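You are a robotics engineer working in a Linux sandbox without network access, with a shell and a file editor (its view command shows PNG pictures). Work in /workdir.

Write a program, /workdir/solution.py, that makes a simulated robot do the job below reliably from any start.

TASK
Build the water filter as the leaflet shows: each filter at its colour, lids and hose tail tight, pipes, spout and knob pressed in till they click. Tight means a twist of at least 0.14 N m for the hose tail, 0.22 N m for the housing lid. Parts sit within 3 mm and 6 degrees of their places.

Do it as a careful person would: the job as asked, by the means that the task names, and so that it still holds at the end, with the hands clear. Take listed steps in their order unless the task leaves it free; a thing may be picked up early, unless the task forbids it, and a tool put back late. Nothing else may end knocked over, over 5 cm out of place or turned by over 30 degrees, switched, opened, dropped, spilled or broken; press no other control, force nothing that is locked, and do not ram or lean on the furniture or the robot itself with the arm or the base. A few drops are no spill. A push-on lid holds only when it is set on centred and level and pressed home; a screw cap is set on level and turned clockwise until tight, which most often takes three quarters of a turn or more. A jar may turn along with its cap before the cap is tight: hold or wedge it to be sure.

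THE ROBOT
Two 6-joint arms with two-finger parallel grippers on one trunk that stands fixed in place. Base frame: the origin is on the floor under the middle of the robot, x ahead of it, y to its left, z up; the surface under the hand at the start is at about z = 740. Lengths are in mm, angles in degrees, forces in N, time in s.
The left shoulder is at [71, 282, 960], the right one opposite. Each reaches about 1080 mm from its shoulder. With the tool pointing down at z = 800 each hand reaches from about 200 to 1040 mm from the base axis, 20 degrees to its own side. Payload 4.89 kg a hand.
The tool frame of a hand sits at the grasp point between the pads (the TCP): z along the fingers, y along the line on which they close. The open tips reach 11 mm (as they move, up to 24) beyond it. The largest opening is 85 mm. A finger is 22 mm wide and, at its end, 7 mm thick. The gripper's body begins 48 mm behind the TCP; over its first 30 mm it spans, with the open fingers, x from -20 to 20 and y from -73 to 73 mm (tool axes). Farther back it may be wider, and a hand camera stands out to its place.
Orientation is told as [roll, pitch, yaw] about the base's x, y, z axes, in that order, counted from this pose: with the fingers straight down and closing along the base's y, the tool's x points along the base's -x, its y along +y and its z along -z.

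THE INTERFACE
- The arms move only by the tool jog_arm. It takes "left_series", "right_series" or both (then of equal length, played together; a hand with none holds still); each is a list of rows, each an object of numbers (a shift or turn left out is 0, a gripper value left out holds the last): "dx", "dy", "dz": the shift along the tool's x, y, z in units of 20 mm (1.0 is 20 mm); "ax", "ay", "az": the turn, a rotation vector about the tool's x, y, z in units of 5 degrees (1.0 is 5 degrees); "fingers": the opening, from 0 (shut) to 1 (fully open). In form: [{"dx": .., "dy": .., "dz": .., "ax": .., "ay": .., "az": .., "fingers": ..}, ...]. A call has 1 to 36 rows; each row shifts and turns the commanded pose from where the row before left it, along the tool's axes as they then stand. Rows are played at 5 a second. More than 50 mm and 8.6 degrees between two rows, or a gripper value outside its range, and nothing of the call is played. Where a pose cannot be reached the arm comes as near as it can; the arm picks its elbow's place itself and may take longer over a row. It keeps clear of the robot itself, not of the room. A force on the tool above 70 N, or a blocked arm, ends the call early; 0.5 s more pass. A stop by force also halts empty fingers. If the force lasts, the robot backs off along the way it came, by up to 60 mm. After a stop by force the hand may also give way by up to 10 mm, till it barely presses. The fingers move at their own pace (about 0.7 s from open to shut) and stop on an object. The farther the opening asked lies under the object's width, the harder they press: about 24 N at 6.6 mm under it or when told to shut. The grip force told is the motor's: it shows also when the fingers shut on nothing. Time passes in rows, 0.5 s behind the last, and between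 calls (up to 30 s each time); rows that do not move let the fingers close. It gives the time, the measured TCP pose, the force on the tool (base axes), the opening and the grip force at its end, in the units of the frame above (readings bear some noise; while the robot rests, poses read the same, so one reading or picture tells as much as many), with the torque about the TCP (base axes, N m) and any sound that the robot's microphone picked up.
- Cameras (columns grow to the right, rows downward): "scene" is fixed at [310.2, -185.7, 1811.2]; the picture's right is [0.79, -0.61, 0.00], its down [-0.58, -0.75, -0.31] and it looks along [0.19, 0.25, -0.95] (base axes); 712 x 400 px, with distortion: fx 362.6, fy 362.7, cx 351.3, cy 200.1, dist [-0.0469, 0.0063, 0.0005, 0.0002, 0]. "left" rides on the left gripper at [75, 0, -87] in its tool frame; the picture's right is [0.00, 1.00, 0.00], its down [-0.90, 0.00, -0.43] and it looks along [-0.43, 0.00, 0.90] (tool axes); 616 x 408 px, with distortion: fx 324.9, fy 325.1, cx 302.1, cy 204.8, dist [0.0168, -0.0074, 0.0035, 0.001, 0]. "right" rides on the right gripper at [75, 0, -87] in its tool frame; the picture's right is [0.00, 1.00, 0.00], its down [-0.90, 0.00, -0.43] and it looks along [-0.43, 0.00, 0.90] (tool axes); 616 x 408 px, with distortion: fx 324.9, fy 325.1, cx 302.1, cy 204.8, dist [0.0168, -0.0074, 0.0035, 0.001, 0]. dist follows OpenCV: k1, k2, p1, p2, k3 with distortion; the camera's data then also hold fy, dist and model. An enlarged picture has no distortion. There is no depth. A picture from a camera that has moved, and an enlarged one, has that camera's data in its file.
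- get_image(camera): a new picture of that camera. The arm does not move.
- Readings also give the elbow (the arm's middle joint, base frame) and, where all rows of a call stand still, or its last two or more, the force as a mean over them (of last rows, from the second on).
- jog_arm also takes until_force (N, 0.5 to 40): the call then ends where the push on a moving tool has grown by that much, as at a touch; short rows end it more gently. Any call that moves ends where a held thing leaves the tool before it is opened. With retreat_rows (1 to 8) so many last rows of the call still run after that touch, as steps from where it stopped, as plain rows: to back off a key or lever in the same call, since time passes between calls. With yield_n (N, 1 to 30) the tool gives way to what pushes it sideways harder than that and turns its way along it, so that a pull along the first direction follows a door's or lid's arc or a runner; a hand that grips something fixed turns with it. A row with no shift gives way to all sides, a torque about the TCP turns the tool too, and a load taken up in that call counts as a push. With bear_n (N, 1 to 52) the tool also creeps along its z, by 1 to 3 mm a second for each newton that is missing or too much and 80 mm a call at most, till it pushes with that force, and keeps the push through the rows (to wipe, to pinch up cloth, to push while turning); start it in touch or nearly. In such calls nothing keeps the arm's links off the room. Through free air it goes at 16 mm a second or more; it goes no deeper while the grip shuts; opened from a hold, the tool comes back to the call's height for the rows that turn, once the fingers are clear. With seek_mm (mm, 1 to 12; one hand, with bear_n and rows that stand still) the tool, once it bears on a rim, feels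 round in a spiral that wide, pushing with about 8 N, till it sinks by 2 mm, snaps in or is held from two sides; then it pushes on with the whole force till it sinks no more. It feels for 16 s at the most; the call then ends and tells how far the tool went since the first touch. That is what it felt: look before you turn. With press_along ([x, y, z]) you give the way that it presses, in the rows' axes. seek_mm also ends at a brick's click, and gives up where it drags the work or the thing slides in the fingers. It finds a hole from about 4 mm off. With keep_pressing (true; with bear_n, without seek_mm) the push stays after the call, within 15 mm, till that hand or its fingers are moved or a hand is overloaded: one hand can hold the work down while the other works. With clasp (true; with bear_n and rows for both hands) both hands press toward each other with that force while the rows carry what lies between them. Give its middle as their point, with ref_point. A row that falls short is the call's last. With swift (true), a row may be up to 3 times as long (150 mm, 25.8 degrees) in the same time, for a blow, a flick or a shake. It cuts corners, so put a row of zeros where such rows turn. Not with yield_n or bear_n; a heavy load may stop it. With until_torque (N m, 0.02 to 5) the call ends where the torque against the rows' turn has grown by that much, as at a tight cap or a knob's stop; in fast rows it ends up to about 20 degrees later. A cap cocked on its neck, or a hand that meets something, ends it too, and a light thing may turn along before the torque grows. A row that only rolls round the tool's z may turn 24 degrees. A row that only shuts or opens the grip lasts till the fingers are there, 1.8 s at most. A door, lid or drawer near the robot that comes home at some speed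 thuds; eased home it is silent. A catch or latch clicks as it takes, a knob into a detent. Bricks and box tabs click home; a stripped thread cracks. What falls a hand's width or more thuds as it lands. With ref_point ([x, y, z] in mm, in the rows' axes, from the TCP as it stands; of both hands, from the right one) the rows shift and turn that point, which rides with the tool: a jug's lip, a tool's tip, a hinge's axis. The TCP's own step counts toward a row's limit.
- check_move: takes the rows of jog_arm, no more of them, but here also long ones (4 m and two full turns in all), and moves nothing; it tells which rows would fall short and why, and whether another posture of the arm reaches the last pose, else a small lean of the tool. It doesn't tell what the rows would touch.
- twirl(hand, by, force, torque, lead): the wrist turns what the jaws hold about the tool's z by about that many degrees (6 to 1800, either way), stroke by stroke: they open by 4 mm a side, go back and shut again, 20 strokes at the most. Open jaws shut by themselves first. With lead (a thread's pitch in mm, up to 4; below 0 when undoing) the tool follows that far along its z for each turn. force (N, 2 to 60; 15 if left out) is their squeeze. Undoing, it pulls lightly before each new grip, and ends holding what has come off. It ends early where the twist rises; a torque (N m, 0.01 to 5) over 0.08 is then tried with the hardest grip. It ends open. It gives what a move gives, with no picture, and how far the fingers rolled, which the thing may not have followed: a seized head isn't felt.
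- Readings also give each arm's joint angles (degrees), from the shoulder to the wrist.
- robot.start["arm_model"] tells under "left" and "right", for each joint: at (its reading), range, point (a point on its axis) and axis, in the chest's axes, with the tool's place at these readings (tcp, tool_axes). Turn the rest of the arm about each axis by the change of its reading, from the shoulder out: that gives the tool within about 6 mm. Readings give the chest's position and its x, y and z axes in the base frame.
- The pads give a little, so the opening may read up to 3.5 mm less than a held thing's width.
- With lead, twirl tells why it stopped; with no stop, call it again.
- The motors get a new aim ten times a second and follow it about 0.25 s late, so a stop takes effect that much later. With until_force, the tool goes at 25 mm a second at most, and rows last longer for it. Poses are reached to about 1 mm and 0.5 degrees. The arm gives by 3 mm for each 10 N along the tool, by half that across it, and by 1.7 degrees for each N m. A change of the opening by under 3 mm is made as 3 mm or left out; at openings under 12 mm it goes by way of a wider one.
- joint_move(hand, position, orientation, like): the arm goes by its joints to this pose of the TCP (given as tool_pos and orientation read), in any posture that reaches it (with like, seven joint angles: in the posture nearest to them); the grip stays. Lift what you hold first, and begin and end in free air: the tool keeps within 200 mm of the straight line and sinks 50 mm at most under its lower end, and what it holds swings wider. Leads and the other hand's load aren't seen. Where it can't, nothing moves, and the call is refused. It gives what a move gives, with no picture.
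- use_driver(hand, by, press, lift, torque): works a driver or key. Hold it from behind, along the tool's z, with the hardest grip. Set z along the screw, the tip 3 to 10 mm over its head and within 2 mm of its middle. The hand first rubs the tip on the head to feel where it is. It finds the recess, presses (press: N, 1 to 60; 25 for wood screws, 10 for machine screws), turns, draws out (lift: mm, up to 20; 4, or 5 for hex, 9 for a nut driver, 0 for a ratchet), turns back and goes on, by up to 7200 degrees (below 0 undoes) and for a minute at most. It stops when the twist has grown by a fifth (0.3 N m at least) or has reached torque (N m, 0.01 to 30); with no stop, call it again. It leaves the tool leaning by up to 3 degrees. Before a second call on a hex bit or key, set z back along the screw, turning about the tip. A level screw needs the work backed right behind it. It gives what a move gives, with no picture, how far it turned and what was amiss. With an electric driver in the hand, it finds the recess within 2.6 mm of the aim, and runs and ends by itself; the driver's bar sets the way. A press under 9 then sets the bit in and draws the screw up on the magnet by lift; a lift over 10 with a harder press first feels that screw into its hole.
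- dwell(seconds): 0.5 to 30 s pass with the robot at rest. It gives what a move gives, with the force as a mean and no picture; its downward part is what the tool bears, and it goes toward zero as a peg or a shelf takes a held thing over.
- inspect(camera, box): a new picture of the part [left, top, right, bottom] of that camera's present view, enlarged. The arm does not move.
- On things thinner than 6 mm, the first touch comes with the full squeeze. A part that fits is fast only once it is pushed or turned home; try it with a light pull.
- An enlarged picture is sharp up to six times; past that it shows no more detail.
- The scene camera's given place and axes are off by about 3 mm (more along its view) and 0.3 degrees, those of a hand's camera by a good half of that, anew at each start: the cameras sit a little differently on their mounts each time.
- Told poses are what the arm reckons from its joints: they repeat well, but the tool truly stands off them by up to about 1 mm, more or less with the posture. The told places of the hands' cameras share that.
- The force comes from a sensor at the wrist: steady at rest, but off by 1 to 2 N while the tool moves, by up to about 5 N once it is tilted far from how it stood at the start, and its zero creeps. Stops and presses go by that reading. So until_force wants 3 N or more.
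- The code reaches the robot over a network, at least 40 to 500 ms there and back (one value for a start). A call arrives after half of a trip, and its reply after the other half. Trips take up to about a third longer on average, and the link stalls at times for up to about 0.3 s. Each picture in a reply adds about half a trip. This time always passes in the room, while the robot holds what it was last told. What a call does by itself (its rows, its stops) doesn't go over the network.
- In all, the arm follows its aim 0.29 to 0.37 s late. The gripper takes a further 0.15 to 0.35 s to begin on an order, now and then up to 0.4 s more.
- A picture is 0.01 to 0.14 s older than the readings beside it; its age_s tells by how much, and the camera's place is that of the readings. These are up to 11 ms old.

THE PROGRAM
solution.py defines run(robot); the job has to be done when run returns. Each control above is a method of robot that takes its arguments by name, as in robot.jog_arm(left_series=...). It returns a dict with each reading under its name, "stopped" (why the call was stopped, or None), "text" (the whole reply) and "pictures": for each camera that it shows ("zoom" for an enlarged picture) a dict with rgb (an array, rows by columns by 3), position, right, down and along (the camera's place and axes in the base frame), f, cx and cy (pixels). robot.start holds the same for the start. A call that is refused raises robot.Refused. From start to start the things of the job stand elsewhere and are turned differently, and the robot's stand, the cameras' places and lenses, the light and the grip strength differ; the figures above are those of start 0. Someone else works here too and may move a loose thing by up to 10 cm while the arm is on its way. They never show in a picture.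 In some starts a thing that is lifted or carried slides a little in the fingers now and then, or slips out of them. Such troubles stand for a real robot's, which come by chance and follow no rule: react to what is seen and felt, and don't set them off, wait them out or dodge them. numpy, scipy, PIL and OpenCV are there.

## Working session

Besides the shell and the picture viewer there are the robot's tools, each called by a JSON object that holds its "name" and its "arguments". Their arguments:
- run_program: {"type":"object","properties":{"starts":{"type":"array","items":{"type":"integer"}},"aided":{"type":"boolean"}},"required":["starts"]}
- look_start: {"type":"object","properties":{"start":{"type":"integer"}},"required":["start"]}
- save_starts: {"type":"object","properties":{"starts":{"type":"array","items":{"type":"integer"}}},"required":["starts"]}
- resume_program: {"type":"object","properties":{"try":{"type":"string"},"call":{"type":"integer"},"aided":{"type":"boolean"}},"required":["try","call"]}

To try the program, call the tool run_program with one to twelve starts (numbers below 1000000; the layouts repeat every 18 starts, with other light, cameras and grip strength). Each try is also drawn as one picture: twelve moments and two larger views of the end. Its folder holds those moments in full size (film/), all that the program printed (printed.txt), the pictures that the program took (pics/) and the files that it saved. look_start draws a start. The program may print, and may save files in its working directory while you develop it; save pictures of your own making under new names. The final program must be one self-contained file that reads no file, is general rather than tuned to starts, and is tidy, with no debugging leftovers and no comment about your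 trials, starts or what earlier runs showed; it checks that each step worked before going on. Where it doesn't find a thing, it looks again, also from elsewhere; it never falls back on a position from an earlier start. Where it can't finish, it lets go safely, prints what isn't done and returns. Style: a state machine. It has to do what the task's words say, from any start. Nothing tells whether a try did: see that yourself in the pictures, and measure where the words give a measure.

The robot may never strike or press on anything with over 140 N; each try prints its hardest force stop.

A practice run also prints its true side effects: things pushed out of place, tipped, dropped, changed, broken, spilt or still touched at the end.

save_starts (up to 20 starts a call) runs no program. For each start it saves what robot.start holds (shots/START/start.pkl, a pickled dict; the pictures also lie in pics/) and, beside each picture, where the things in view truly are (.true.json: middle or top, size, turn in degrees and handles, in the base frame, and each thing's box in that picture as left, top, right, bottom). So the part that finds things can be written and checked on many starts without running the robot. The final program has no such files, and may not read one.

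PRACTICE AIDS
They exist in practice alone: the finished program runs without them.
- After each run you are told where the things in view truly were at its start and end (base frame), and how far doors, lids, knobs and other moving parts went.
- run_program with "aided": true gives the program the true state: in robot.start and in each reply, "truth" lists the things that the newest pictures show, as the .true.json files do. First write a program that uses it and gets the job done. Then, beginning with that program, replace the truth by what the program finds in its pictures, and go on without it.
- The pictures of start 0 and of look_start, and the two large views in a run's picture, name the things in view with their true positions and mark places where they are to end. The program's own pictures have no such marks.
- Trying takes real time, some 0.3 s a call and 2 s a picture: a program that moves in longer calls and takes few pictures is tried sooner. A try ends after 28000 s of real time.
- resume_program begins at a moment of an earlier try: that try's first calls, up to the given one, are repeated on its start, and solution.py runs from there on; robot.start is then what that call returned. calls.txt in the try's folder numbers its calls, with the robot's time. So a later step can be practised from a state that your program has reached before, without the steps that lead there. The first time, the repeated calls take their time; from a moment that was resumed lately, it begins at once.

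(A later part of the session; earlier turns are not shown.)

```bash
cd /workdir; cat src/a_geom.py src/b_arm.py src/c_view.py src/d_fit.py
```

```text
import copy
import functools
import itertools
import math

import cv2
import numpy as np
from scipy import ndimage
from scipy.spatial.transform import Rotation

# ---------------------------------------------------------------- frames

EX, EY, EZ = np.eye(3)
DOWN = np.diag([-1.0, 1.0, -1.0])


def vec(*values):
    return np.array(values, float)


def unit(v):
    return v / np.linalg.norm(v)


def wrap(angle, period=360.0):
    return (angle + period / 2) % period - period / 2


def heading(v):
    return math.degrees(math.atan2(v[1], v[0]))


def bearing(angle):
    return vec(math.cos(math.radians(angle)), math.sin(math.radians(angle)), 0)


def rot(axis, angle=1.0):
    """Rotation matrix of the rotation vector axis * angle, in degrees."""
    return cv2.Rodrigues(np.radians(np.asarray(axis, float) * angle))[0]


def rotvec(R):
    return Rotation.from_matrix(R).as_rotvec(degrees=True)


def swing(a, b):
    """Rotation vector of the shortest turn from direction a to direction b."""
    normal = np.cross(a, b)
    size = np.linalg.norm(normal)
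    if size < 1e-9:
        return np.zeros(3) if a @ b > 0 else 180 * unit(np.cross(a, vec(0.6, 0.7, 0.3)))
    return normal / size * math.degrees(math.atan2(size, a @ b))


class Pose:
    """A rigid frame: origin p and axes R."""

    def __init__(self, p=(0, 0, 0), R=np.eye(3)):
        self.p, self.R = np.array(p, float), np.array(R, float)

    def __call__(self, points):
        return np.asarray(points, float) @ self.R.T + self.p

    def __mul__(self, other):
        return Pose(self(other.p), self.R @ other.R)

    def inv(self):
        return Pose(-self.R.T @ self.p, self.R.T)

    def moved(self, shift):
        return Pose(self.p + shift, self.R)

    def raised(self, dz):
        return self.moved(EZ * dz)

    def at_height(self, z):
        return self.raised(z - self.p[2])

    def backed(self, distance):
        return self.moved(-self.z * distance)

    def turned(self, angle):
        """Turned about the vertical through its origin."""
        return Pose(self.p, rot(EZ, angle) @ self.R)

    @property
    def z(self):
        return self.R[:, 2]

    @property
    def yaw(self):
        return heading(self.R[:, 0])

    @property
    def tilt(self):
        return math.degrees(math.acos(np.clip(self.R[2, 2], -1, 1)))


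def upright(p, yaw=0.0):
    return Pose(p, rot(EZ, yaw))


def tool_pose(p, yaw=0.0, pitch=0.0):
    return Pose(p, rot(EZ, yaw) @ rot(EY, pitch) @ DOWN)


def lean_and_yaw(R):
    """Splits a tool orientation into its lean from straight down and its yaw."""
    lean = swing(-EZ, R[:, 2])
    return lean, heading((rot(lean).T @ R @ DOWN)[:, 0])


# ---------------------------------------------------------------- arms

class Trouble(Exception):
    """A step did not work out."""


class Kinematics:
    """Closed-form model of one arm in its elbow-up posture."""

    def __init__(self, model, chest):
        point, axis = np.array(model['point']) + chest, np.array(model['axis'])
        across = axis[1]
        flat = lambda v: np.linalg.norm(v - across * (v @ across))
        self.origin = point[0]
        self.upper = flat(point[3] - point[1])
        self.fore = flat(point[4] - point[3])
        self.link = (point[6] - point[5]) @ unit(np.cross(across, EZ))
        self.offset = (point[5] - point[0]) @ across
        tcp = np.array(model['tcp']) + chest
        self.length = abs((tcp - point[5]) @ axis[6])

    def solve(self, pose):
        """Wrist turn and joint centres for a tool pose; None where it is out of reach."""
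        wrist = pose.p - self.length * pose.z
        d = wrist - self.origin
        radius = math.hypot(d[0], d[1])
        if radius < abs(self.offset) + 60:
            return None
        out = bearing(heading(d) - math.degrees(math.asin(self.offset / radius)))
        side = np.cross(EZ, out)
        link = np.cross(pose.z, side)
        if np.linalg.norm(link) < 0.35:
            return None
        link = unit(link)
        knee = wrist - self.link * link
        r, h = (knee - self.origin) @ out, knee[2] - self.origin[2]
        span = math.hypot(r, h)
        bend = (span ** 2 - self.upper ** 2 - self.fore ** 2) / (2 * self.upper * self.fore)
        if not math.cos(math.radians(155)) < bend < math.cos(math.radians(14)):
            return None
        rise = math.atan2(h, r) + math.acos((span ** 2 + self.upper ** 2 - self.fore ** 2) / (2 * span * self.upper))
        elbow = self.origin + self.upper * (math.cos(rise) * out + math.sin(rise) * EZ)
        ahead = -pose.R[:, 0]
        turn = math.degrees(math.atan2(np.cross(ahead, link) @ pose.z, ahead @ link))
        return turn, np.array([elbow, knee - side * self.offset, knee, wrist])


# ---------------------------------------------------------------- pictures

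MOUNT = Pose((75, 0, -86.6), rot(EY, -25.5) @ rot(EZ, 90))

# A cue is a mix of the logarithms of red, green and blue that is higher on a thing than around it.
CUES = {'blue': (-1, 0, 1), 'red': (1, -1, 0), 'yellow': (0, 1, -1), 'green': (-1, 1, 0),
        'dark': (-0.4, -0.4, -0.2), 'shade': (0, -0.2, -0.8), 'white': (-0.2, 0.2, 1)}


def sample(image, pixels):
    flat = np.asarray(pixels, np.float32).reshape(-1, 2)
    count = len(flat)
    grid = np.resize(flat, (count // 512 + 1, 512, 2))
    values = cv2.remap(image, grid, None, cv2.INTER_LINEAR, borderMode=cv2.BORDER_REPLICATE)
    return values.reshape((-1,) + image.shape[2:])[:count].reshape(np.shape(pixels)[:-1] + image.shape[2:])


def box_points(x, y, z):
    return np.array(list(itertools.product(x, y, z)), float)


def tip_reach(opening):
    """How far the finger tips stand beyond the tool point."""
    return math.sqrt(57.0 ** 2 - (opening / 2 - 5) ** 2) - 32.5


def finger_blocks(opening):
    half, tip = opening / 2, tip_reach(opening)
    for side in (-1, 1):
        yield box_points((-11, 11), side * vec(half, half + 8), (tip, tip - 40))
        yield np.r_[box_points((-8, 8), side * vec(half, half + 14), (tip - 5,)),
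                    box_points((-14, 14), side * vec(half - 3, half + 30), (tip - 42,))]
        yield np.r_[box_points((-20, 20), side * vec(half - 2, half + 30), (tip - 38,)),
                    box_points((-20, 20), side * vec(10, half + 36), (-55,))]


class View:
    """A picture of a hand's camera, with the place that it was taken from."""

    def __init__(self, picture, tool, mount=MOUNT, opening=85.0, white=np.zeros(3)):
        self.rgb = picture['rgb'].astype(np.float32)
        self.log = (np.log(self.rgb + 8) - white).astype(np.float32)
        self.size = self.rgb.shape[1::-1]
        self.tool, self.camera = tool, tool * mount
        self.f = vec(picture['f'], picture.get('fy', picture['f']))
        self.c = vec(picture['cx'], picture['cy'])
        self.dist = np.array(picture.get('dist', np.zeros(5)), float)
        self.hidden = self.fill([tool(block) for block in finger_blocks(opening)])

    def project(self, points):
        q = (np.asarray(points, float) - self.camera.p) @ self.camera.R
        depth = np.maximum(q[..., 2], 1.0)
        x, y = np.clip(q[..., 0] / depth, -2, 2), np.clip(q[..., 1] / depth, -2, 2)
        k1, k2, p1, p2, k3 = self.dist
        r2 = x * x + y * y
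        gain = 1 + r2 * (k1 + r2 * (k2 + r2 * k3))
        return np.stack([x * gain + 2 * p1 * x * y + p2 * (r2 + 2 * x * x),
                         y * gain + 2 * p2 * x * y + p1 * (r2 + 2 * y * y)], -1) * self.f + self.c

    def on_plane(self, pixels, z):
        matrix = np.array([[self.f[0], 0, self.c[0]], [0, self.f[1], self.c[1]], [0, 0, 1]])
        q = cv2.undistortPoints(np.array(pixels, float).reshape(-1, 1, 2), matrix, self.dist)[:, 0]
        rays = np.c_[q, np.ones(len(q))] @ self.camera.R.T
        return self.camera.p + rays * ((z - self.camera.p[2]) / np.minimum(rays[:, 2:], -1e-3))

    def scale(self, point):
        """Pixels to the millimetre at a point."""
        return self.f[0] / max((point - self.camera.p) @ self.camera.z, 1.0)

    def inside(self, pixels, margin=2):
        return np.all((pixels >= margin) & (pixels < np.array(self.size) - 1 - margin), -1)

    def shows(self, pixels):
        return self.inside(pixels) & (sample(self.hidden, pixels) == 0)

    def without(self, bodies):
        """The same view with these convex bodies blanked out."""
        view = copy.copy(self)
        view.hidden = self.hidden | self.fill(bodies)
        return view

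    def fill(self, bodies):
        """Mask of the pixels that these convex bodies cover."""
        mask = np.zeros(self.size[::-1], np.uint8)
        for body in bodies:
            if ((body - self.camera.p) @ self.camera.z).max() < 10:
                continue
            corners = np.round(np.clip(self.project(body), -4000, 4000) * 4).astype(np.int32)
            cv2.fillConvexPoly(mask, cv2.convexHull(corners), 1, shift=2)
        return mask


# ---------------------------------------------------------------- fitting outlines

def circle(radius, z=0.0, count=48, centre=(0, 0)):
    a = np.linspace(0, 2 * np.pi, count, endpoint=False)
    return np.c_[centre[0] + radius * np.cos(a), centre[1] + radius * np.sin(a), np.full(count, float(z))]


def drum(*rings, centre=(0, 0)):
    """A convex body of revolution from (radius, height) pairs."""
    return np.vstack([circle(radius, z, centre=centre) for radius, z in rings])


def slab(x, y, z, corner):
    """A box with rounded upright edges."""
    return np.vstack([circle(corner, h, 16, (a, b)) for h in z
                      for a in (x[0] + corner, x[1] - corner) for b in (y[0] + corner, y[1] - corner)])


def trace(corners, step, closed=True):
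    """Evenly spaced points along a polygon, and its directions there."""
    if closed:
        corners = np.vstack([corners, corners[:1]])
    sides = np.diff(corners, axis=0)
    lengths = np.linalg.norm(sides, axis=1) + 1e-9
    ends = np.cumsum(lengths)
    at = np.arange(step / 2, ends[-1], step)
    index = np.searchsorted(ends, at)
    directions = sides[index] / lengths[index, None]
    return corners[index + 1] - directions * (ends[index] - at)[:, None], directions


class Solid:
    """The outline of a union of convex bodies."""

    def __init__(self, cue, *bodies, step=1.5):
        self.cue, self.bodies, self.step = cue, bodies, step

    def edges(self, eye):
        ahead = unit(self.bodies[0].mean(0) - eye)
        axes = rot(swing(EZ, ahead))
        flat = lambda p: ((p - eye) @ axes)[:, :2] / ((p - eye) @ ahead)[:, None] * 300
        rims = [b[cv2.convexHull(flat(b).astype(np.float32), returnPoints=False)[:, 0]] for b in self.bodies]
        found = []
        for rim in rims:
            points, along = trace(rim, self.step)
            q, keep = flat(points), np.ones(len(points), bool)
            for other in rims:
                if other is not rim:
                    a = flat(other)
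                    side = np.roll(a, -1, 0) - a
                    depth = side[:, 0] * (q[:, None, 1] - a[:, 1]) - side[:, 1] * (q[:, None, 0] - a[:, 0])
                    keep &= (depth / (np.linalg.norm(side, axis=1) + 1e-9)).min(1) < -0.3
            found.append(np.stack([points, along, points - rim.mean(0)])[:, keep])
        return np.concatenate(found, 1)


class Tube:
    """Both outlines of a bent rod."""

    def __init__(self, cue, line, radius, closed=False):
        self.cue, self.line, self.radius = cue, line, radius
        self.points, self.along = trace(line, 1.5, closed)
        ball = radius * 1.2 * np.r_[np.eye(3), -np.eye(3)]
        self.bodies = [np.r_[a + ball, b + ball] for a, b in zip(line, np.roll(line, -1, 0) if closed else line[1:])]

    def edges(self, eye):
        sight = self.points - eye
        out = np.cross(self.along, sight / np.linalg.norm(sight, axis=1, keepdims=True))
        size = np.linalg.norm(out, axis=1, keepdims=True)
        out *= self.radius / np.maximum(size, 1e-6)
        return np.concatenate([np.stack([self.points + s * out, self.along, s * out])[:, size[:, 0] > 0.2]
                               for s in (-1, 1)], 1)


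class Mark:
    """The border of a flat patch, seen only from the side that it faces."""

    def __init__(self, cue, corners, faces=1, step=1.0):
        self.cue, self.faces, self.bodies = cue, faces, []
        points, along = trace(corners, step)
        self.data = np.stack([points, along, points - corners.mean(0)])

    def edges(self, eye):
        return self.data[:, (eye[2] - self.data[0, :, 2]) * self.faces > 0]


class End(Mark):
    """The lower rim of an upright rod, as far as it is turned to the eye."""

    def edges(self, eye):
        return self.data[:, ((eye - self.data[0]) * self.data[2]).sum(1) > 0]


class Crest:
    """The outer skyline of a bend in a rod, for an eye in the plane of the bend."""

    def __init__(self, cue, line, radius):
        self.cue, self.radius = cue, radius
        self.points = trace(line, 0.5, False)[0]

    def edges(self, eye):
        sight = self.points - eye
        top = np.argmax(sight[:, 2] / np.linalg.norm(sight, axis=1))
        up = unit(np.cross(sight[top], EY))
        a = np.linspace(-0.75, 0.75, 16)[:, None]
        out = self.radius * (np.cos(a) * up + np.sin(a) * EY)
        return np.stack([self.points[top] + out, np.cos(a) * EY - np.sin(a) * up, out])


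def find_edges(view, pose, features, reach, masked=True):
    """Looks across a model's outline for the nearest strong edges, up to `reach` mm away.

    Gives the outline's points in the model's frame, the edges' pixels, their normals and their contrast."""
    eye = pose.inv()(view.camera.p)
    scale = view.scale(pose.p)
    span = max(reach * scale, 1.5)
    pitch = max(0.5, span / 20)
    steps = np.arange(-round(span / pitch) - 3, round(span / pitch) + 4) * pitch
    blur = max(0.8, span / 8, view.f[0] / 1200) / pitch
    found = [(np.zeros((0, 3)), np.zeros((0, 2)), np.zeros((0, 2)), np.zeros(0))]
    for feature in features:
        points, along, out = feature.edges(eye)
        if not len(points):
            continue
        pixels = view.project(pose(points))
        tangent = view.project(pose(points + 0.2 * along)) - pixels
        tangent /= np.linalg.norm(tangent, axis=1, keepdims=True) + 1e-9
        normal = tangent[:, ::-1] * (1, -1)
        normal *= np.sign(((view.project(pose(points + 0.05 * out)) - pixels) * normal).sum(1))[:, None]
        seen = view.shows(pixels) if masked else view.inside(pixels)
        if not seen.any():
            continue
        points, pixels, tangent, normal = points[seen], pixels[seen], tangent[seen], normal[seen]
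        lines = pixels[:, None] + normal[:, None] * steps[:, None]
        width = max(1.0, 0.35 * scale)
        profile = sum(sample(view.rgb, lines + k * width * tangent[:, None]) for k in (-1, 0, 1)) / 3 + 8
        fall = ndimage.gaussian_filter1d(profile, blur, axis=1, order=1, mode='nearest') * blur * -2.5
        level = ndimage.gaussian_filter1d(profile, blur, axis=1, mode='nearest')
        cue = np.broadcast_to(CUES[feature.cue], fall.shape) if feature.cue else \
            0.6 * fall / (np.linalg.norm(fall, axis=2, keepdims=True) + 1e-6)
        slope = (fall * cue / level).sum(2)
        peak = np.zeros_like(slope)
        peak[:, 1:-1] = (slope[:, 1:-1] >= slope[:, :-2]) & (slope[:, 1:-1] > slope[:, 2:])
        merit = peak * np.sqrt(np.maximum(slope, 0)) * np.exp(-0.5 * (steps / span) ** 2)
        row, best = np.arange(len(merit)), merit.argmax(1)
        # Only in linear light is the steepest point of a blurred edge the edge itself.
        light = ndimage.gaussian_filter1d(profile ** 2.2, blur, axis=1, order=1, mode='nearest')
        plain = -(light * (cue / level ** 2.2)[row, best][:, None]).sum(2)
        near = np.abs(steps - steps[best, None]) <= 1.5 * blur * pitch
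        top = np.where(near, plain, -9)[:, 1:-1].argmax(1) + 1
        a, b, c = (plain[row, top + k] for k in (-1, 0, 1))
        shift = steps[top] + pitch * np.clip((a - c) / (2 * (a - 2 * b + c) - 1e-9), -1, 1)
        found.append((points, pixels + normal * shift[:, None], normal, (slope * (merit > 0))[row, best]))
    return [np.concatenate(column) for column in zip(*found)]


def solve(errors, x, sigma, weights, tolerance):
    """Robust least squares for x, whose entries are expected within sigma of zero."""
    free = np.flatnonzero(sigma)
    x = x.copy()
    r = errors(x)
    slopes = np.column_stack([(errors(x + 0.01 * np.eye(len(x))[k]) - r) / 0.01 for k in free])
    prior = 1 / sigma[free] ** 2
    step = np.zeros(len(free))
    for width in tolerance * vec(3, 2, 1.4, 1, 1, 1):
        w = weights / (1 + ((r + slopes @ step) / width) ** 2) ** 2 / min(tolerance, 0.5) ** 2 / 4
        step = -np.linalg.solve((slopes.T * w) @ slopes + np.diag(prior), (slopes.T * w) @ r + prior * x[free])
    x[free] += step
    return x


def trust(contrast):
    return np.clip(contrast / 0.12, 0, 1) ** 2


def fit(views, features, start, sigma, reaches, frame=None, masked=True, swell=0.3):
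    """Moves a model onto its outline in the views.

    sigma tells how far it may shift (mm) and turn (degrees) in `frame`. Gives the pose and the
    share of the outline that was found. The whole outline may also look a little swollen or shrunk."""
    frame = frame or Pose(start.p)
    inner = frame.inv() * start
    place = lambda x: frame * Pose(x[:3], rot(x[3:6])) * inner
    x, sigma = np.zeros(7), vec(*sigma, swell)
    for reach in reaches:
        matches = [find_edges(view, place(x), features, reach, masked) for view in views]
        contrast = np.concatenate([m[3] for m in matches])
        if len(contrast) < 12:
            return start, 0.0

        def errors(x):
            pose = place(x)
            return np.concatenate([((v.project(pose(p)) - pixels) * normal).sum(1) / v.scale(start.p)
                                   for v, (p, pixels, normal, _) in zip(views, matches)]) + x[6]

        grain = 1 / max(v.scale(start.p) for v in views)
        weights = trust(contrast) * min(1, 70 * len(views) / len(contrast))
        x = solve(errors, x, sigma, weights, max(reach / 3, grain / 2))
    return place(x), float(np.mean((np.abs(errors(x)) < 0.4 + 0.6 * grain) * np.clip(contrast / 0.06, 0, 1)))


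class Pads:
    """The outline of the open pads, as the hand's own camera sees it."""

    cue = 'dark'

    def edges(self, eye):
        lines = [((-10.5, 42.6, 7), (-10.5, 42.6, -24), -EY), ((-8, 42.6, 11.3), (8, 42.6, 11.3), -EY),
                 ((11, 44, 8.45), (11, 48.5, 8.45), EZ)]
        return np.concatenate([np.stack([np.linspace(a, b, 14), np.tile(unit(vec(*b) - a), (14, 1)),
                                         np.tile(out, (14, 1))]) * (1, side, 1)
                               for a, b, out in lines for side in (-1, 1)], 1)


def find_mount(pictures):
    """The camera's true place on the gripper, from where it sees the open pads."""
    views = [View(picture, Pose()) for picture in pictures]
    pads, share = fit(views, [Pads()], Pose(), (2, 2, 2, 0.2, 0.2, 0.2), (6, 4, 3, 2, 1, 0.7), masked=False, swell=0)
    return pads.inv() * MOUNT, share
```

```bash
cd /workdir; cat src/e_base.py src/f_kinds.py src/g_spot.py
```

```text
# ---------------------------------------------------------------- the base and its surroundings
# The base's frame lies on its top face, in the middle pocket, with x away from the labels.

BOARD, TABLE, POCKET = -24.0, -34.0, -14.0
STATIONS = (85.0, 0.0, -85.0)
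STUD, SHAFT, CUP_WELL, SPOUT_HOLE = (42.0, 142.0), (-32.0, 142.0), (-24.0, -150.0), (47.0, -150.0)
PIPE_HOLE = 47.0
RACK_HOLES = [(54.5, -241.0 - 46 * k) for k in range(4)]
BOARD_AREA = (-222, 113), (-410, 388)


def rectangle(x, y, z=0.0):
    return box_points(x, y, (z,))[[0, 1, 3, 2]]


def label(y, inset=0.0):
    return rectangle((-46 + inset, -33 - inset), (y - 26 + inset, y + 26 - inset))


BASE_OUTLINE = [Solid('white', np.vstack([slab((-64.8 + k, 64.8 - k), (-187.5 + k, 167.5 - k), z, 10 - k) for k, z in
                                          ((2.3, (0, BOARD)), (0.7, (-0.7,)), (0, (-2.3, BOARD + 2.3)))]), step=3),
                Mark('dark', circle(7.3, centre=SPOUT_HOLE))]
BASE_OUTLINE += [Mark('shade', label(y), step=1.5) for y in STATIONS]
BASE_OUTLINE += [Mark('dark', circle(5.85, centre=(PIPE_HOLE, y))) for y in STATIONS]


def spot_base(view, height):
    """Searches a view for the white slab with its three labels. Gives its pose and how well it fits."""
    pitch, half = 4.0, 52
    cells = np.mgrid[-half:half + 1, -half:half + 1].transpose(1, 2, 0) * pitch
    ground = np.dstack([*(np.mgrid[-100:180, -180:180] * pitch), np.zeros((280, 360))]) + (*view.camera.p[:2], height)
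    pixels = view.project(ground)
    seen, blue = view.shows(pixels), sample(view.log[..., 2], pixels)
    image = np.where(seen, blue, np.median(blue[seen])).astype(np.float32)
    guesses = []
    for yaw in range(-180, 180, 4):
        x, y = (cells @ rot(EZ, yaw)[:2, :2]).transpose(2, 0, 1)
        face = (abs(x) < 65) & (abs(y + 10) < 177)
        marks = (abs(x + 39.5) < 7) & (abs(wrap(y, 85)) < 26) & (abs(y) < 120)
        border = (abs(x) < 85) & (abs(y + 10) < 197) & ~face
        template = (face & ~marks) / (face & ~marks).sum() - 0.5 * marks / marks.sum() - 0.5 * border / border.sum()
        _, score, _, (column, row) = cv2.minMaxLoc(cv2.filter2D(image, -1, template.astype(np.float32)))
        guesses.append((score, yaw, ground[row, column]))
    guesses.sort(key=lambda guess: -guess[0])
    fits = [fit([view], BASE_OUTLINE, upright(p, yaw), (10, 10, 8, 0, 0, 4), (14, 8, 5, 3, 2, 1.5))
            for _, yaw, p in guesses[:3]]
    return max(fits, key=lambda found: found[1])


def base_white(view, base):
    """The colour that the camera gives to the base's white top."""
    spots = base([(x, y, 0) for x in (-25, 32, 57) for y in range(-115, 125, 8)])
    return np.log(np.median(sample(view.rgb, view.project(spots)), 0) + 8)



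# ---------------------------------------------------------------- the parts
# A part's frame lies at the bottom of its axis as it is to stand in the filter, with z up.

class Kind:
    """What is known beforehand about a sort of part."""

    symmetry = 15                               # it looks the same after a turn by this angle
    entry = 14.0                                # how far above its seat it first meets the rest
    proud = 3.5                                 # how far above its seat it may stop before it is made fast
    drop = 0.0                                  # how far above its seat it is let go
    lift = 30.0                                 # how far it is lifted before it is carried off
    spins = range(0, 360, 15)                   # turns of the tool about it
    leans = (0, 10, -10, 20, -20, 30, -30)      # leans of the tool with which it can be seated
    lying = None                                # height and tilt of its frame when it lies on its side
    waist = None                                # least lean, height and width of a better hold from the side
    flips = False                               # it can rest upside down
    torque, lead = None, None                   # twist with which it is screwed on, and its thread's pitch
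    clicks = False                              # it is pressed in
    vantage = None                              # where, from its seat, the lower end of a tube shows against the board
    contrast = 0.45                             # the least share of its outline that shows where it is seated

    def __init__(self, name, colour, outline, rods, hold, width, bite, **traits):
        """rods: the cylinders (end, end, radius) that bound it. The jaws take it at the point `hold`,
        where it is `width` wide, and their tips reach `bite` beyond."""
        self.name, self.colour, self.outline, self.silhouette = name, colour, outline, outline[0]
        self.rods, self.hold, self.width, self.bite = rods, vec(*hold), width, bite
        self.in_hand = outline
        self.__dict__.update(traits)
        self.bodies = [body for feature in outline for body in feature.bodies]
        self.skin = np.vstack([Pose(point, rot(swing(EZ, unit(b - a))))(circle(radius, 0, 8 if radius > 6 else 3))
                               for a, b, radius in rods
                               for point in np.linspace(a, b, int(np.linalg.norm(b - a) / 20) + 2)])
        corners = np.vstack(self.bodies)
        self.middle = (corners.min(0) + corners.max(0)) / 2
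        self.height, self.radius = corners[:, 2].max(), np.ptp(corners[:, 0]) / 2
        self.size = math.hypot(self.height, 2 * self.radius)

    def grasp(self, spin, lean):
        """The tool's pose in the part's frame, and the part's width between the jaws."""
        hold, width, bite = self.hold, self.width, self.bite
        if self.waist and abs(lean) >= self.waist[0]:
            hold, width, bite = EZ * self.waist[1], self.waist[2], min(9, self.waist[2] / 2)
        elif abs(lean) > 40:
            bite = min(bite, hold[2] / 3.5, 12)
        return Pose(R=rot(EZ, spin)) * tool_pose(hold, 0, lean).backed(tip_reach(width) - bite), width

    def rests(self):
        """The ways in which it can lie on a level face, with its middle over the origin."""
        poses = [upright((0, 0, 0), yaw) for yaw in range(0, 90 if self.symmetry == 90 else 1, 15)]
        if self.lying:
            poses += [upright(EZ * self.lying[0], yaw) * Pose(R=rot(EY, self.lying[1])) for yaw in range(0, 360, 15)]
        if self.flips:
            poses.append(Pose(EZ * self.height, rot(EY, 180)))
        return [pose.moved(pose(self.middle) * (-1, -1, 0)) for pose in poses]


def stack(*cylinders):
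    return [(EZ * bottom, EZ * top, radius) for radius, bottom, top in cylinders]


def bent_tube(name, cue, span, top, drop, bend, radius, lean, vantage):
    a = np.linspace(0, np.pi / 2, 7)
    line = np.vstack([[(0, 0, 0)], np.c_[bend * (np.cos(a) - 1), 0 * a, top + bend * (np.sin(a) - 1)],
                      np.c_[bend * (1 - np.sin(a)) - span, 0 * a, top + bend * (np.cos(a) - 1)],
                      [(-span, 0, top - drop)]])
    knots = line[[0, 1, 4, 7, 8, 11, 14, 15]]
    ends = [End('white', circle(radius - 1.2), step=0.3), Crest('dark', line[1:8], radius)]
    return Kind(name, 'white', [Tube(cue, line, radius)], [(a, b, radius) for a, b in zip(knots, knots[1:])],
                (-0.5 * bend, 0, top - 0.4 * bend), 2 * radius, 9, spins=(0,), symmetry=360, leans=(lean,),
                clicks=True, proud=6.0, lift=52.0, in_hand=ends, vantage=vec(*vantage))


def cartridge(name, colour, cue):
    outline = [Solid(cue, drum((20, 0), (20, 82), (20.3, 82), (20.3, 94.5), (19, 96))), Mark('dark', circle(5, 96))]
    return Kind(name, colour, outline, stack((20.3, 0, 96)), (0, 0, 88), 40.5, 8,
                lying=(20.3, 90), waist=(55, 55, 40), entry=86.0, drop=7.5)


FOOT = slab((-19.7, 19.7), (-19.7, 19.7), (0, 14), 4)
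HOUSING = Kind('housing', 'clear',
               [Solid('blue', FOOT, drum((24.2, 14), (24.2, 85.5)), drum((28, 85.5), (28, 89)),
                      drum((23.7, 89), (23.7, 104)), step=2.5), Solid('blue', FOOT, step=0.8)],
               stack((26.3, 0, 14), (24.2, 14, 104), (28, 85.5, 89)), (0, 0, 87), 55.6, 16,
               lying=(23.5, 87), waist=(55, 55, 48.2), symmetry=90, contrast=0.15)
FILTERS = [cartridge('sediment filter', 'yellow', 'yellow'), cartridge('carbon filter', 'black', 'dark'),
           cartridge('mineral filter', 'green', 'green')]
LID = Kind('lid', 'blue',
           [Solid('blue', drum((28.8, 0), (28.8, 22), (26.3, 24.5)), drum((8.2, 24), (8.2, 35.5))),
            Mark(None, circle(8.2, 35.5), step=0.7), Mark('dark', circle(24.5), faces=-1)],
           stack((28.8, 0, 24.5), (8.2, 24, 36)), (0, 0, 14), 57.4, 7,
           lying=(28.8, 90), flips=True, leans=(0,), entry=21.0, proud=11.0, torque=0.3, lead=3)
KNOB = Kind('knob', 'red',
            [Solid('red', drum((14.9, 0), (14.9, 16.5), (11.8, 19.5)), step=0.8), Mark('dark', circle(4.5), faces=-1)],
            stack((14.9, 0, 19.5)), (0, 0, 10), 29.5, 6,
            lying=(14.9, 90), flips=True, leans=(0, 10, -10), entry=12.0, proud=6.0, clicks=True)
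TAIL = Kind('hose tail', 'yellow',
            [Solid('yellow', drum((12.8, 0), (12.8, 13.3)), drum((4.85, 13), (4.85, 30), (3.8, 35)), step=0.8)],
            stack((12.8, 0, 13.3), (4.85, 13, 35)), (0, 0, 9), 25.6, 6,
            lying=(12.8, 90), waist=(90, 26, 9.7), leans=(0,), entry=11.0, proud=7.0, torque=0.2, lead=2)
CUP = Kind('drip cup', 'grey', [Mark('blue', circle(26, 25.5)), Solid(None, drum((26, 0), (26, 25.5)), step=4)],
           stack((26, 0, 26)), (0, 0, 21), 51.7, 5, lying=(26, 90), leans=(0, 10, -10), contrast=0.12)
SEAL = Kind('seal', 'orange', [Tube('red', circle(26.5, 1.75, 32), 1.75, True)], stack((28.3, 0, 3.5)),
            (0, -25.3, 1.75), 5.2, 1.75, spins=(0, 180), leans=(0,), drop=25.5, contrast=0.35)
PIPE = bent_tube('link pipe', 'white', 47, 159, 37, 16, 4, -20, (0, -42, 72))
SPOUT = bent_tube('spout', None, 71, 184.5, 43.5, 27, 5.3, -32, (0, 0, 66))
TUBES = PIPE, SPOUT


# ---------------------------------------------------------------- finding loose parts

SEARCH_AREA = (-255, 300), (-600, 620)
BASE_BODY = box_points((-65, 65), (-187.5, 167.5), (BOARD, 0))
RACK_BODY = box_points((38, 71), (-400, -220), (BOARD, 22))
RAIL_SITES = [(-165, -188), (-165, -272), (-150, 165)]
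RAIL_TOP = BOARD + 8.75


def ramp(x, zero, one):
    return np.clip((x - zero) / (one - zero), 0, 1)


def beyond(points, area):
    """By how much points lie outside a rectangle, along x and y."""
    low, high = np.transpose(area)
    return points[..., :2] - np.clip(points[..., :2], low, high)


def within(points, area):
    return ~beyond(points, area).any(-1)


def floor_height(points, kind=None):
    """Height of what lies under points of the base's frame."""
    z = np.where(within(points, BOARD_AREA), BOARD, TABLE)
    z = np.where(within(points, ((-65, 65), (-187, 167))), 0.0, z)
    for x, y in RAIL_SITES if kind is SEAL else ():
        z = np.where(within(points, ((x - 16, x + 16), (y - 12, y + 12))), RAIL_TOP, z)
    return z


def evidence(view, base, colour):
    """For each pixel, from 0 to 1, how well it agrees with a part's colour."""
    red, green, blue = cv2.split(cv2.GaussianBlur(view.log, (0, 0), 0.7))
    a, b = red - green, green - blue
    neutral = np.abs(a) + np.abs(b)
    if colour in ('clear', 'grey', 'white'):
        wood = view.fill([base(rectangle(*BOARD_AREA, BOARD))]) > view.fill([base(BASE_BODY)])
        if colour == 'clear':
            return np.where(wood, ramp(a + b, 0.48, 0.3), ramp(a + b, -0.03, -0.11)).astype(np.float32)
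        if colour == 'white':
            return (ramp(neutral, 0.35, 0.2) * np.where(wood, 1, ramp(green, -0.15, 0))).astype(np.float32)
        return (ramp(neutral, 0.25, 0.1) * ramp(green, -1.3, -1) * ramp(a + b, -0.12, -0.05)
                * np.where(wood, 1, ramp(green, -0.3, -0.5))).astype(np.float32)
    return {'yellow': lambda: ramp(b, 0.47, 0.65) * ramp(a, 0.55, 0.45),
            'green': lambda: ramp(a, -0.2, -0.4) * ramp(b, 0.1, 0.25),
            'red': lambda: ramp(a, 0.5, 0.68) * ramp(b - a / 2, 0.15, 0.05),
            'orange': lambda: ramp(a, 0.35, 0.46) * ramp(b, 0.2, 0.3) * ramp(b, 0.8, 0.65),
            'blue': lambda: ramp(a + b, -0.25, -0.45) * ramp(b, -0.12, -0.25),
            'black': lambda: ramp(green, -0.8, -1.0) * ramp(neutral, 0.4, 0.25)}[colour]()


def agreement(views, maps, kind, pose, shifts):
    """How well the colour fills a part's outline and ends at it, for the pose moved by each shift."""
    total, count = np.zeros((2, 2, len(shifts)))
    centre = pose.moved(shifts.mean(0))
    for view, colour in zip(views, maps):
        if not view.inside(view.project(centre(kind.middle)), -20):
            continue
        eye = centre.inv()(view.camera.p)
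        points, along, out = kind.silhouette.edges(eye)
        if not len(points):
            continue
        points, along, out = (a[::len(points) // 40 + 1] for a in (points, along, out))
        normal = np.cross(along, points - eye)
        normal *= np.sign((normal * out).sum(1, keepdims=True)) / np.linalg.norm(normal, axis=1, keepdims=True)
        thin = isinstance(kind.silhouette, Tube)
        inner = points - out if thin else np.r_[points - 3 * normal, (points + kind.middle)[::2] / 2]
        for k, probes in enumerate((inner, points + 4 * normal)):
            pixels = view.project(pose(probes) + shifts[:, None])
            weight = view.shows(pixels) * view.scale(centre.p) / len(probes)
            total[k] += (sample(colour, pixels) * weight).sum(1)
            count[k] += weight.sum(1)
    return (total[0] / (count[0] + 0.08)) - 0.8 * (total[1] + 0.03) / (count[1] + 0.06)


def settle(views, base, kind, pose, reaches):
    """Fits a resting part; it may be tipped only where it lies across an edge."""
    middle = pose(kind.middle)
    feet = base.inv()(np.r_[middle + circle(kind.radius, 0, 8), pose([(0, 0, 0), (0, 0, kind.height)])])
    level = np.ptp(floor_height(feet)) == 0
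    start = [pose]
    if not level and pose.tilt < 45 and kind.height < 2 * kind.radius:
        over = base.R[:, :2] @ beyond(base.inv()(middle), np.add(BOARD_AREA, (kind.radius / 2, -kind.radius / 2)))
        if over.any() and pose.tilt < 5:
            tipped = Pose(middle * (1, 1, 0) + EZ * (base.p[2] + BOARD - 2), rot(np.cross(EZ, unit(over)), 17) @ pose.R)
            start.append(tipped.moved((middle - tipped(kind.middle)) * (1, 1, 0)))
    fits = []
    for guess in start:
        give = 0.1 if level or guess.tilt < 1 else 4
        sigma = 6, 6, 0.6 + give / 2, give, give, 12 * (guess.tilt > 45 or kind.symmetry > 15)
        fits.append(fit(views, kind.outline, guess, sigma, reaches, Pose(middle)))
    return max(fits, key=lambda found: found[1])


def spot(views, base, kind, wanted, near=None):
    """Searches the views for up to `wanted` parts of a kind, if given only `near` a (point, distance)."""
    maps = [evidence(view, base, kind.colour) for view in views]
    to_base, guesses = base.inv(), []
    for way in range(3):
        rests = [Pose(R=base.R) * rest for rest in kind.rests() if round(rest.tilt / 90) == way]
        if not rests:
            continue
        cells = np.zeros((220, 320), np.uint8)
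        for view, colour in zip(views, maps):
            scale = view.f[0] / (view.camera.p[2] - base.p[2])
            thick = not isinstance(kind.silhouette, Tube)
            body = cv2.blur(colour * (view.hidden == 0), (int(scale * (10 if thick else 56)) + 1,) * 2)
            pixels = np.argwhere(body[::2, ::2] > (0.6 if thick else 0.07))[:, ::-1] * 2
            if len(pixels):
                points = to_base(view.on_plane(pixels, base.p[2] + BOARD + rests[0](kind.middle)[2]))
                keep = within(points, SEARCH_AREA)
                if near:
                    keep &= np.linalg.norm(points - to_base(near[0]), axis=1) < near[1] + 30
                cells[tuple(np.round((points[keep, :2] + (400, 640)) / 4).astype(int).T)] = 1
        labels, count = ndimage.label(cv2.dilate(cells, np.ones((2, 2), np.uint8)))
        for number in range(1, count + 1):
            seeds = np.argwhere(labels == number) * 4.0 - (400, 640)
            if kind.radius > 18 and kind is not SEAL:
                seeds = seeds[seeds.sum(1) % 8 == 0]
            if not 4 < len(seeds) < 3000:
                continue
            seeds = base(np.c_[seeds, floor_height(seeds, kind)])
            for rest in rests:
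                scores = agreement(views, maps, kind, rest, seeds)
                best = np.argsort(-scores)
                for _ in range(wanted):
                    if len(best) and scores[best[0]] > 0.25:
                        guesses.append((scores[best[0]], rest.moved(seeds[best[0]])))
                        best = best[np.linalg.norm(seeds[best] - seeds[best[0]], axis=1) > 1.6 * kind.radius]
    guesses.sort(key=lambda guess: -guess[0])
    found = []
    while guesses and len(found) < wanted:
        first = guesses[0][1](kind.middle)
        close = [np.linalg.norm(pose(kind.middle) - first) < 0.8 * kind.size for _, pose in guesses]
        rivals = {}
        for (score, pose), is_close in zip(guesses, close):
            if is_close and score > guesses[0][0] - 0.25:
                side = 45 < pose.tilt < 135 and pose.z @ guesses[0][1].z > 0
                rivals.setdefault((round(pose.tilt / 90), side), pose)
        rated = []
        for (way, _), pose in rivals.items():
            pose, share = settle(views, base, kind, pose, (5, 4, 3, 2, 1.5))
            fill = agreement(views, maps, kind, pose, np.zeros((1, 3)))[0]
            rated.append((fill + share / 2 - (0, 0.02, 0.1)[way], pose))
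        score, pose = max(rated, key=lambda entry: entry[0])
        if score > 0.75:
            found.append((pose, score))
            views = [view.without([pose(body) for body in kind.bodies]) for view in views]
        else:
            pose = guesses[0][1]
        guesses = [(s, p) for s, p in guesses
                   if np.linalg.norm(p(kind.middle) - pose(kind.middle)) > 1.6 * kind.radius and
                   np.linalg.norm(p(kind.middle) - first) > 1.0]
    return found


def sight(view, base, part):
    """Looks closely at a loose part. Gives its pose and how sure that is."""
    kind = part.kind
    pose, share = settle([view], base, kind, part.pose, (5, 3, 2, 1.5, 1))
    return pose, agreement([view], [evidence(view, base, kind.colour)], kind, pose, np.zeros((1, 3)))[0] + share / 2


def racked(views, kind, pose):
    """Fits a bent tube that stands in the rack."""
    tube = kind.silhouette
    above = Tube(None, np.r_[[EZ * 45], tube.line[1:]], tube.radius)
    pose, share = fit(views, [above], pose, (0.3, 0.3, 0.2, 0.15, 0.05, 2), (4, 3, 2, 1.2), Pose(pose(EZ * 22)))
    return pose, share + 0.25


def find_parts(views, base, wanted):
    """Searches the views for one loose part for each entry of `wanted`."""
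    fixed = [base(label(y, -2)) for y in STATIONS] + [base(drum((7, 0), (7, 13), centre=c)) for c in (STUD, SHAFT)]
    parts = []
    for kind, holes in ((PIPE, RACK_HOLES[:3]), (SPOUT, RACK_HOLES[3:])):
        fits = [racked(views[-3:], kind, base * Pose((*hole, -21), rot(EY, -0.7))) for hole in holes]
        fits.sort(key=lambda found: -found[1])
        parts += [Part(kind, pose) for pose, score in fits[:wanted.count(kind)] if score > 0.6]
    views = [view.without(fixed) for view in views]
    for kind in (*FILTERS, LID, KNOB, TAIL, SEAL, CUP, HOUSING):
        for pose, _ in spot(views, base, kind, wanted.count(kind)) if kind in wanted else ():
            parts.append(Part(kind, pose))
            views = [view.without(parts[-1].bodies) for view in views]
    return parts


def read_labels(view, base):
    """The filters in the order that the colours of the base's labels ask for."""
    pixels = [view.project(base(trace(label(y, 4), 2)[0])) for y in STATIONS]
    match = {kind: [sample(evidence(view, base, kind.colour), spots).mean() for spots in pixels] for kind in FILTERS}
    return max(itertools.permutations(FILTERS), key=lambda order: sum(match[kind][k] for k, kind in enumerate(order)))
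```

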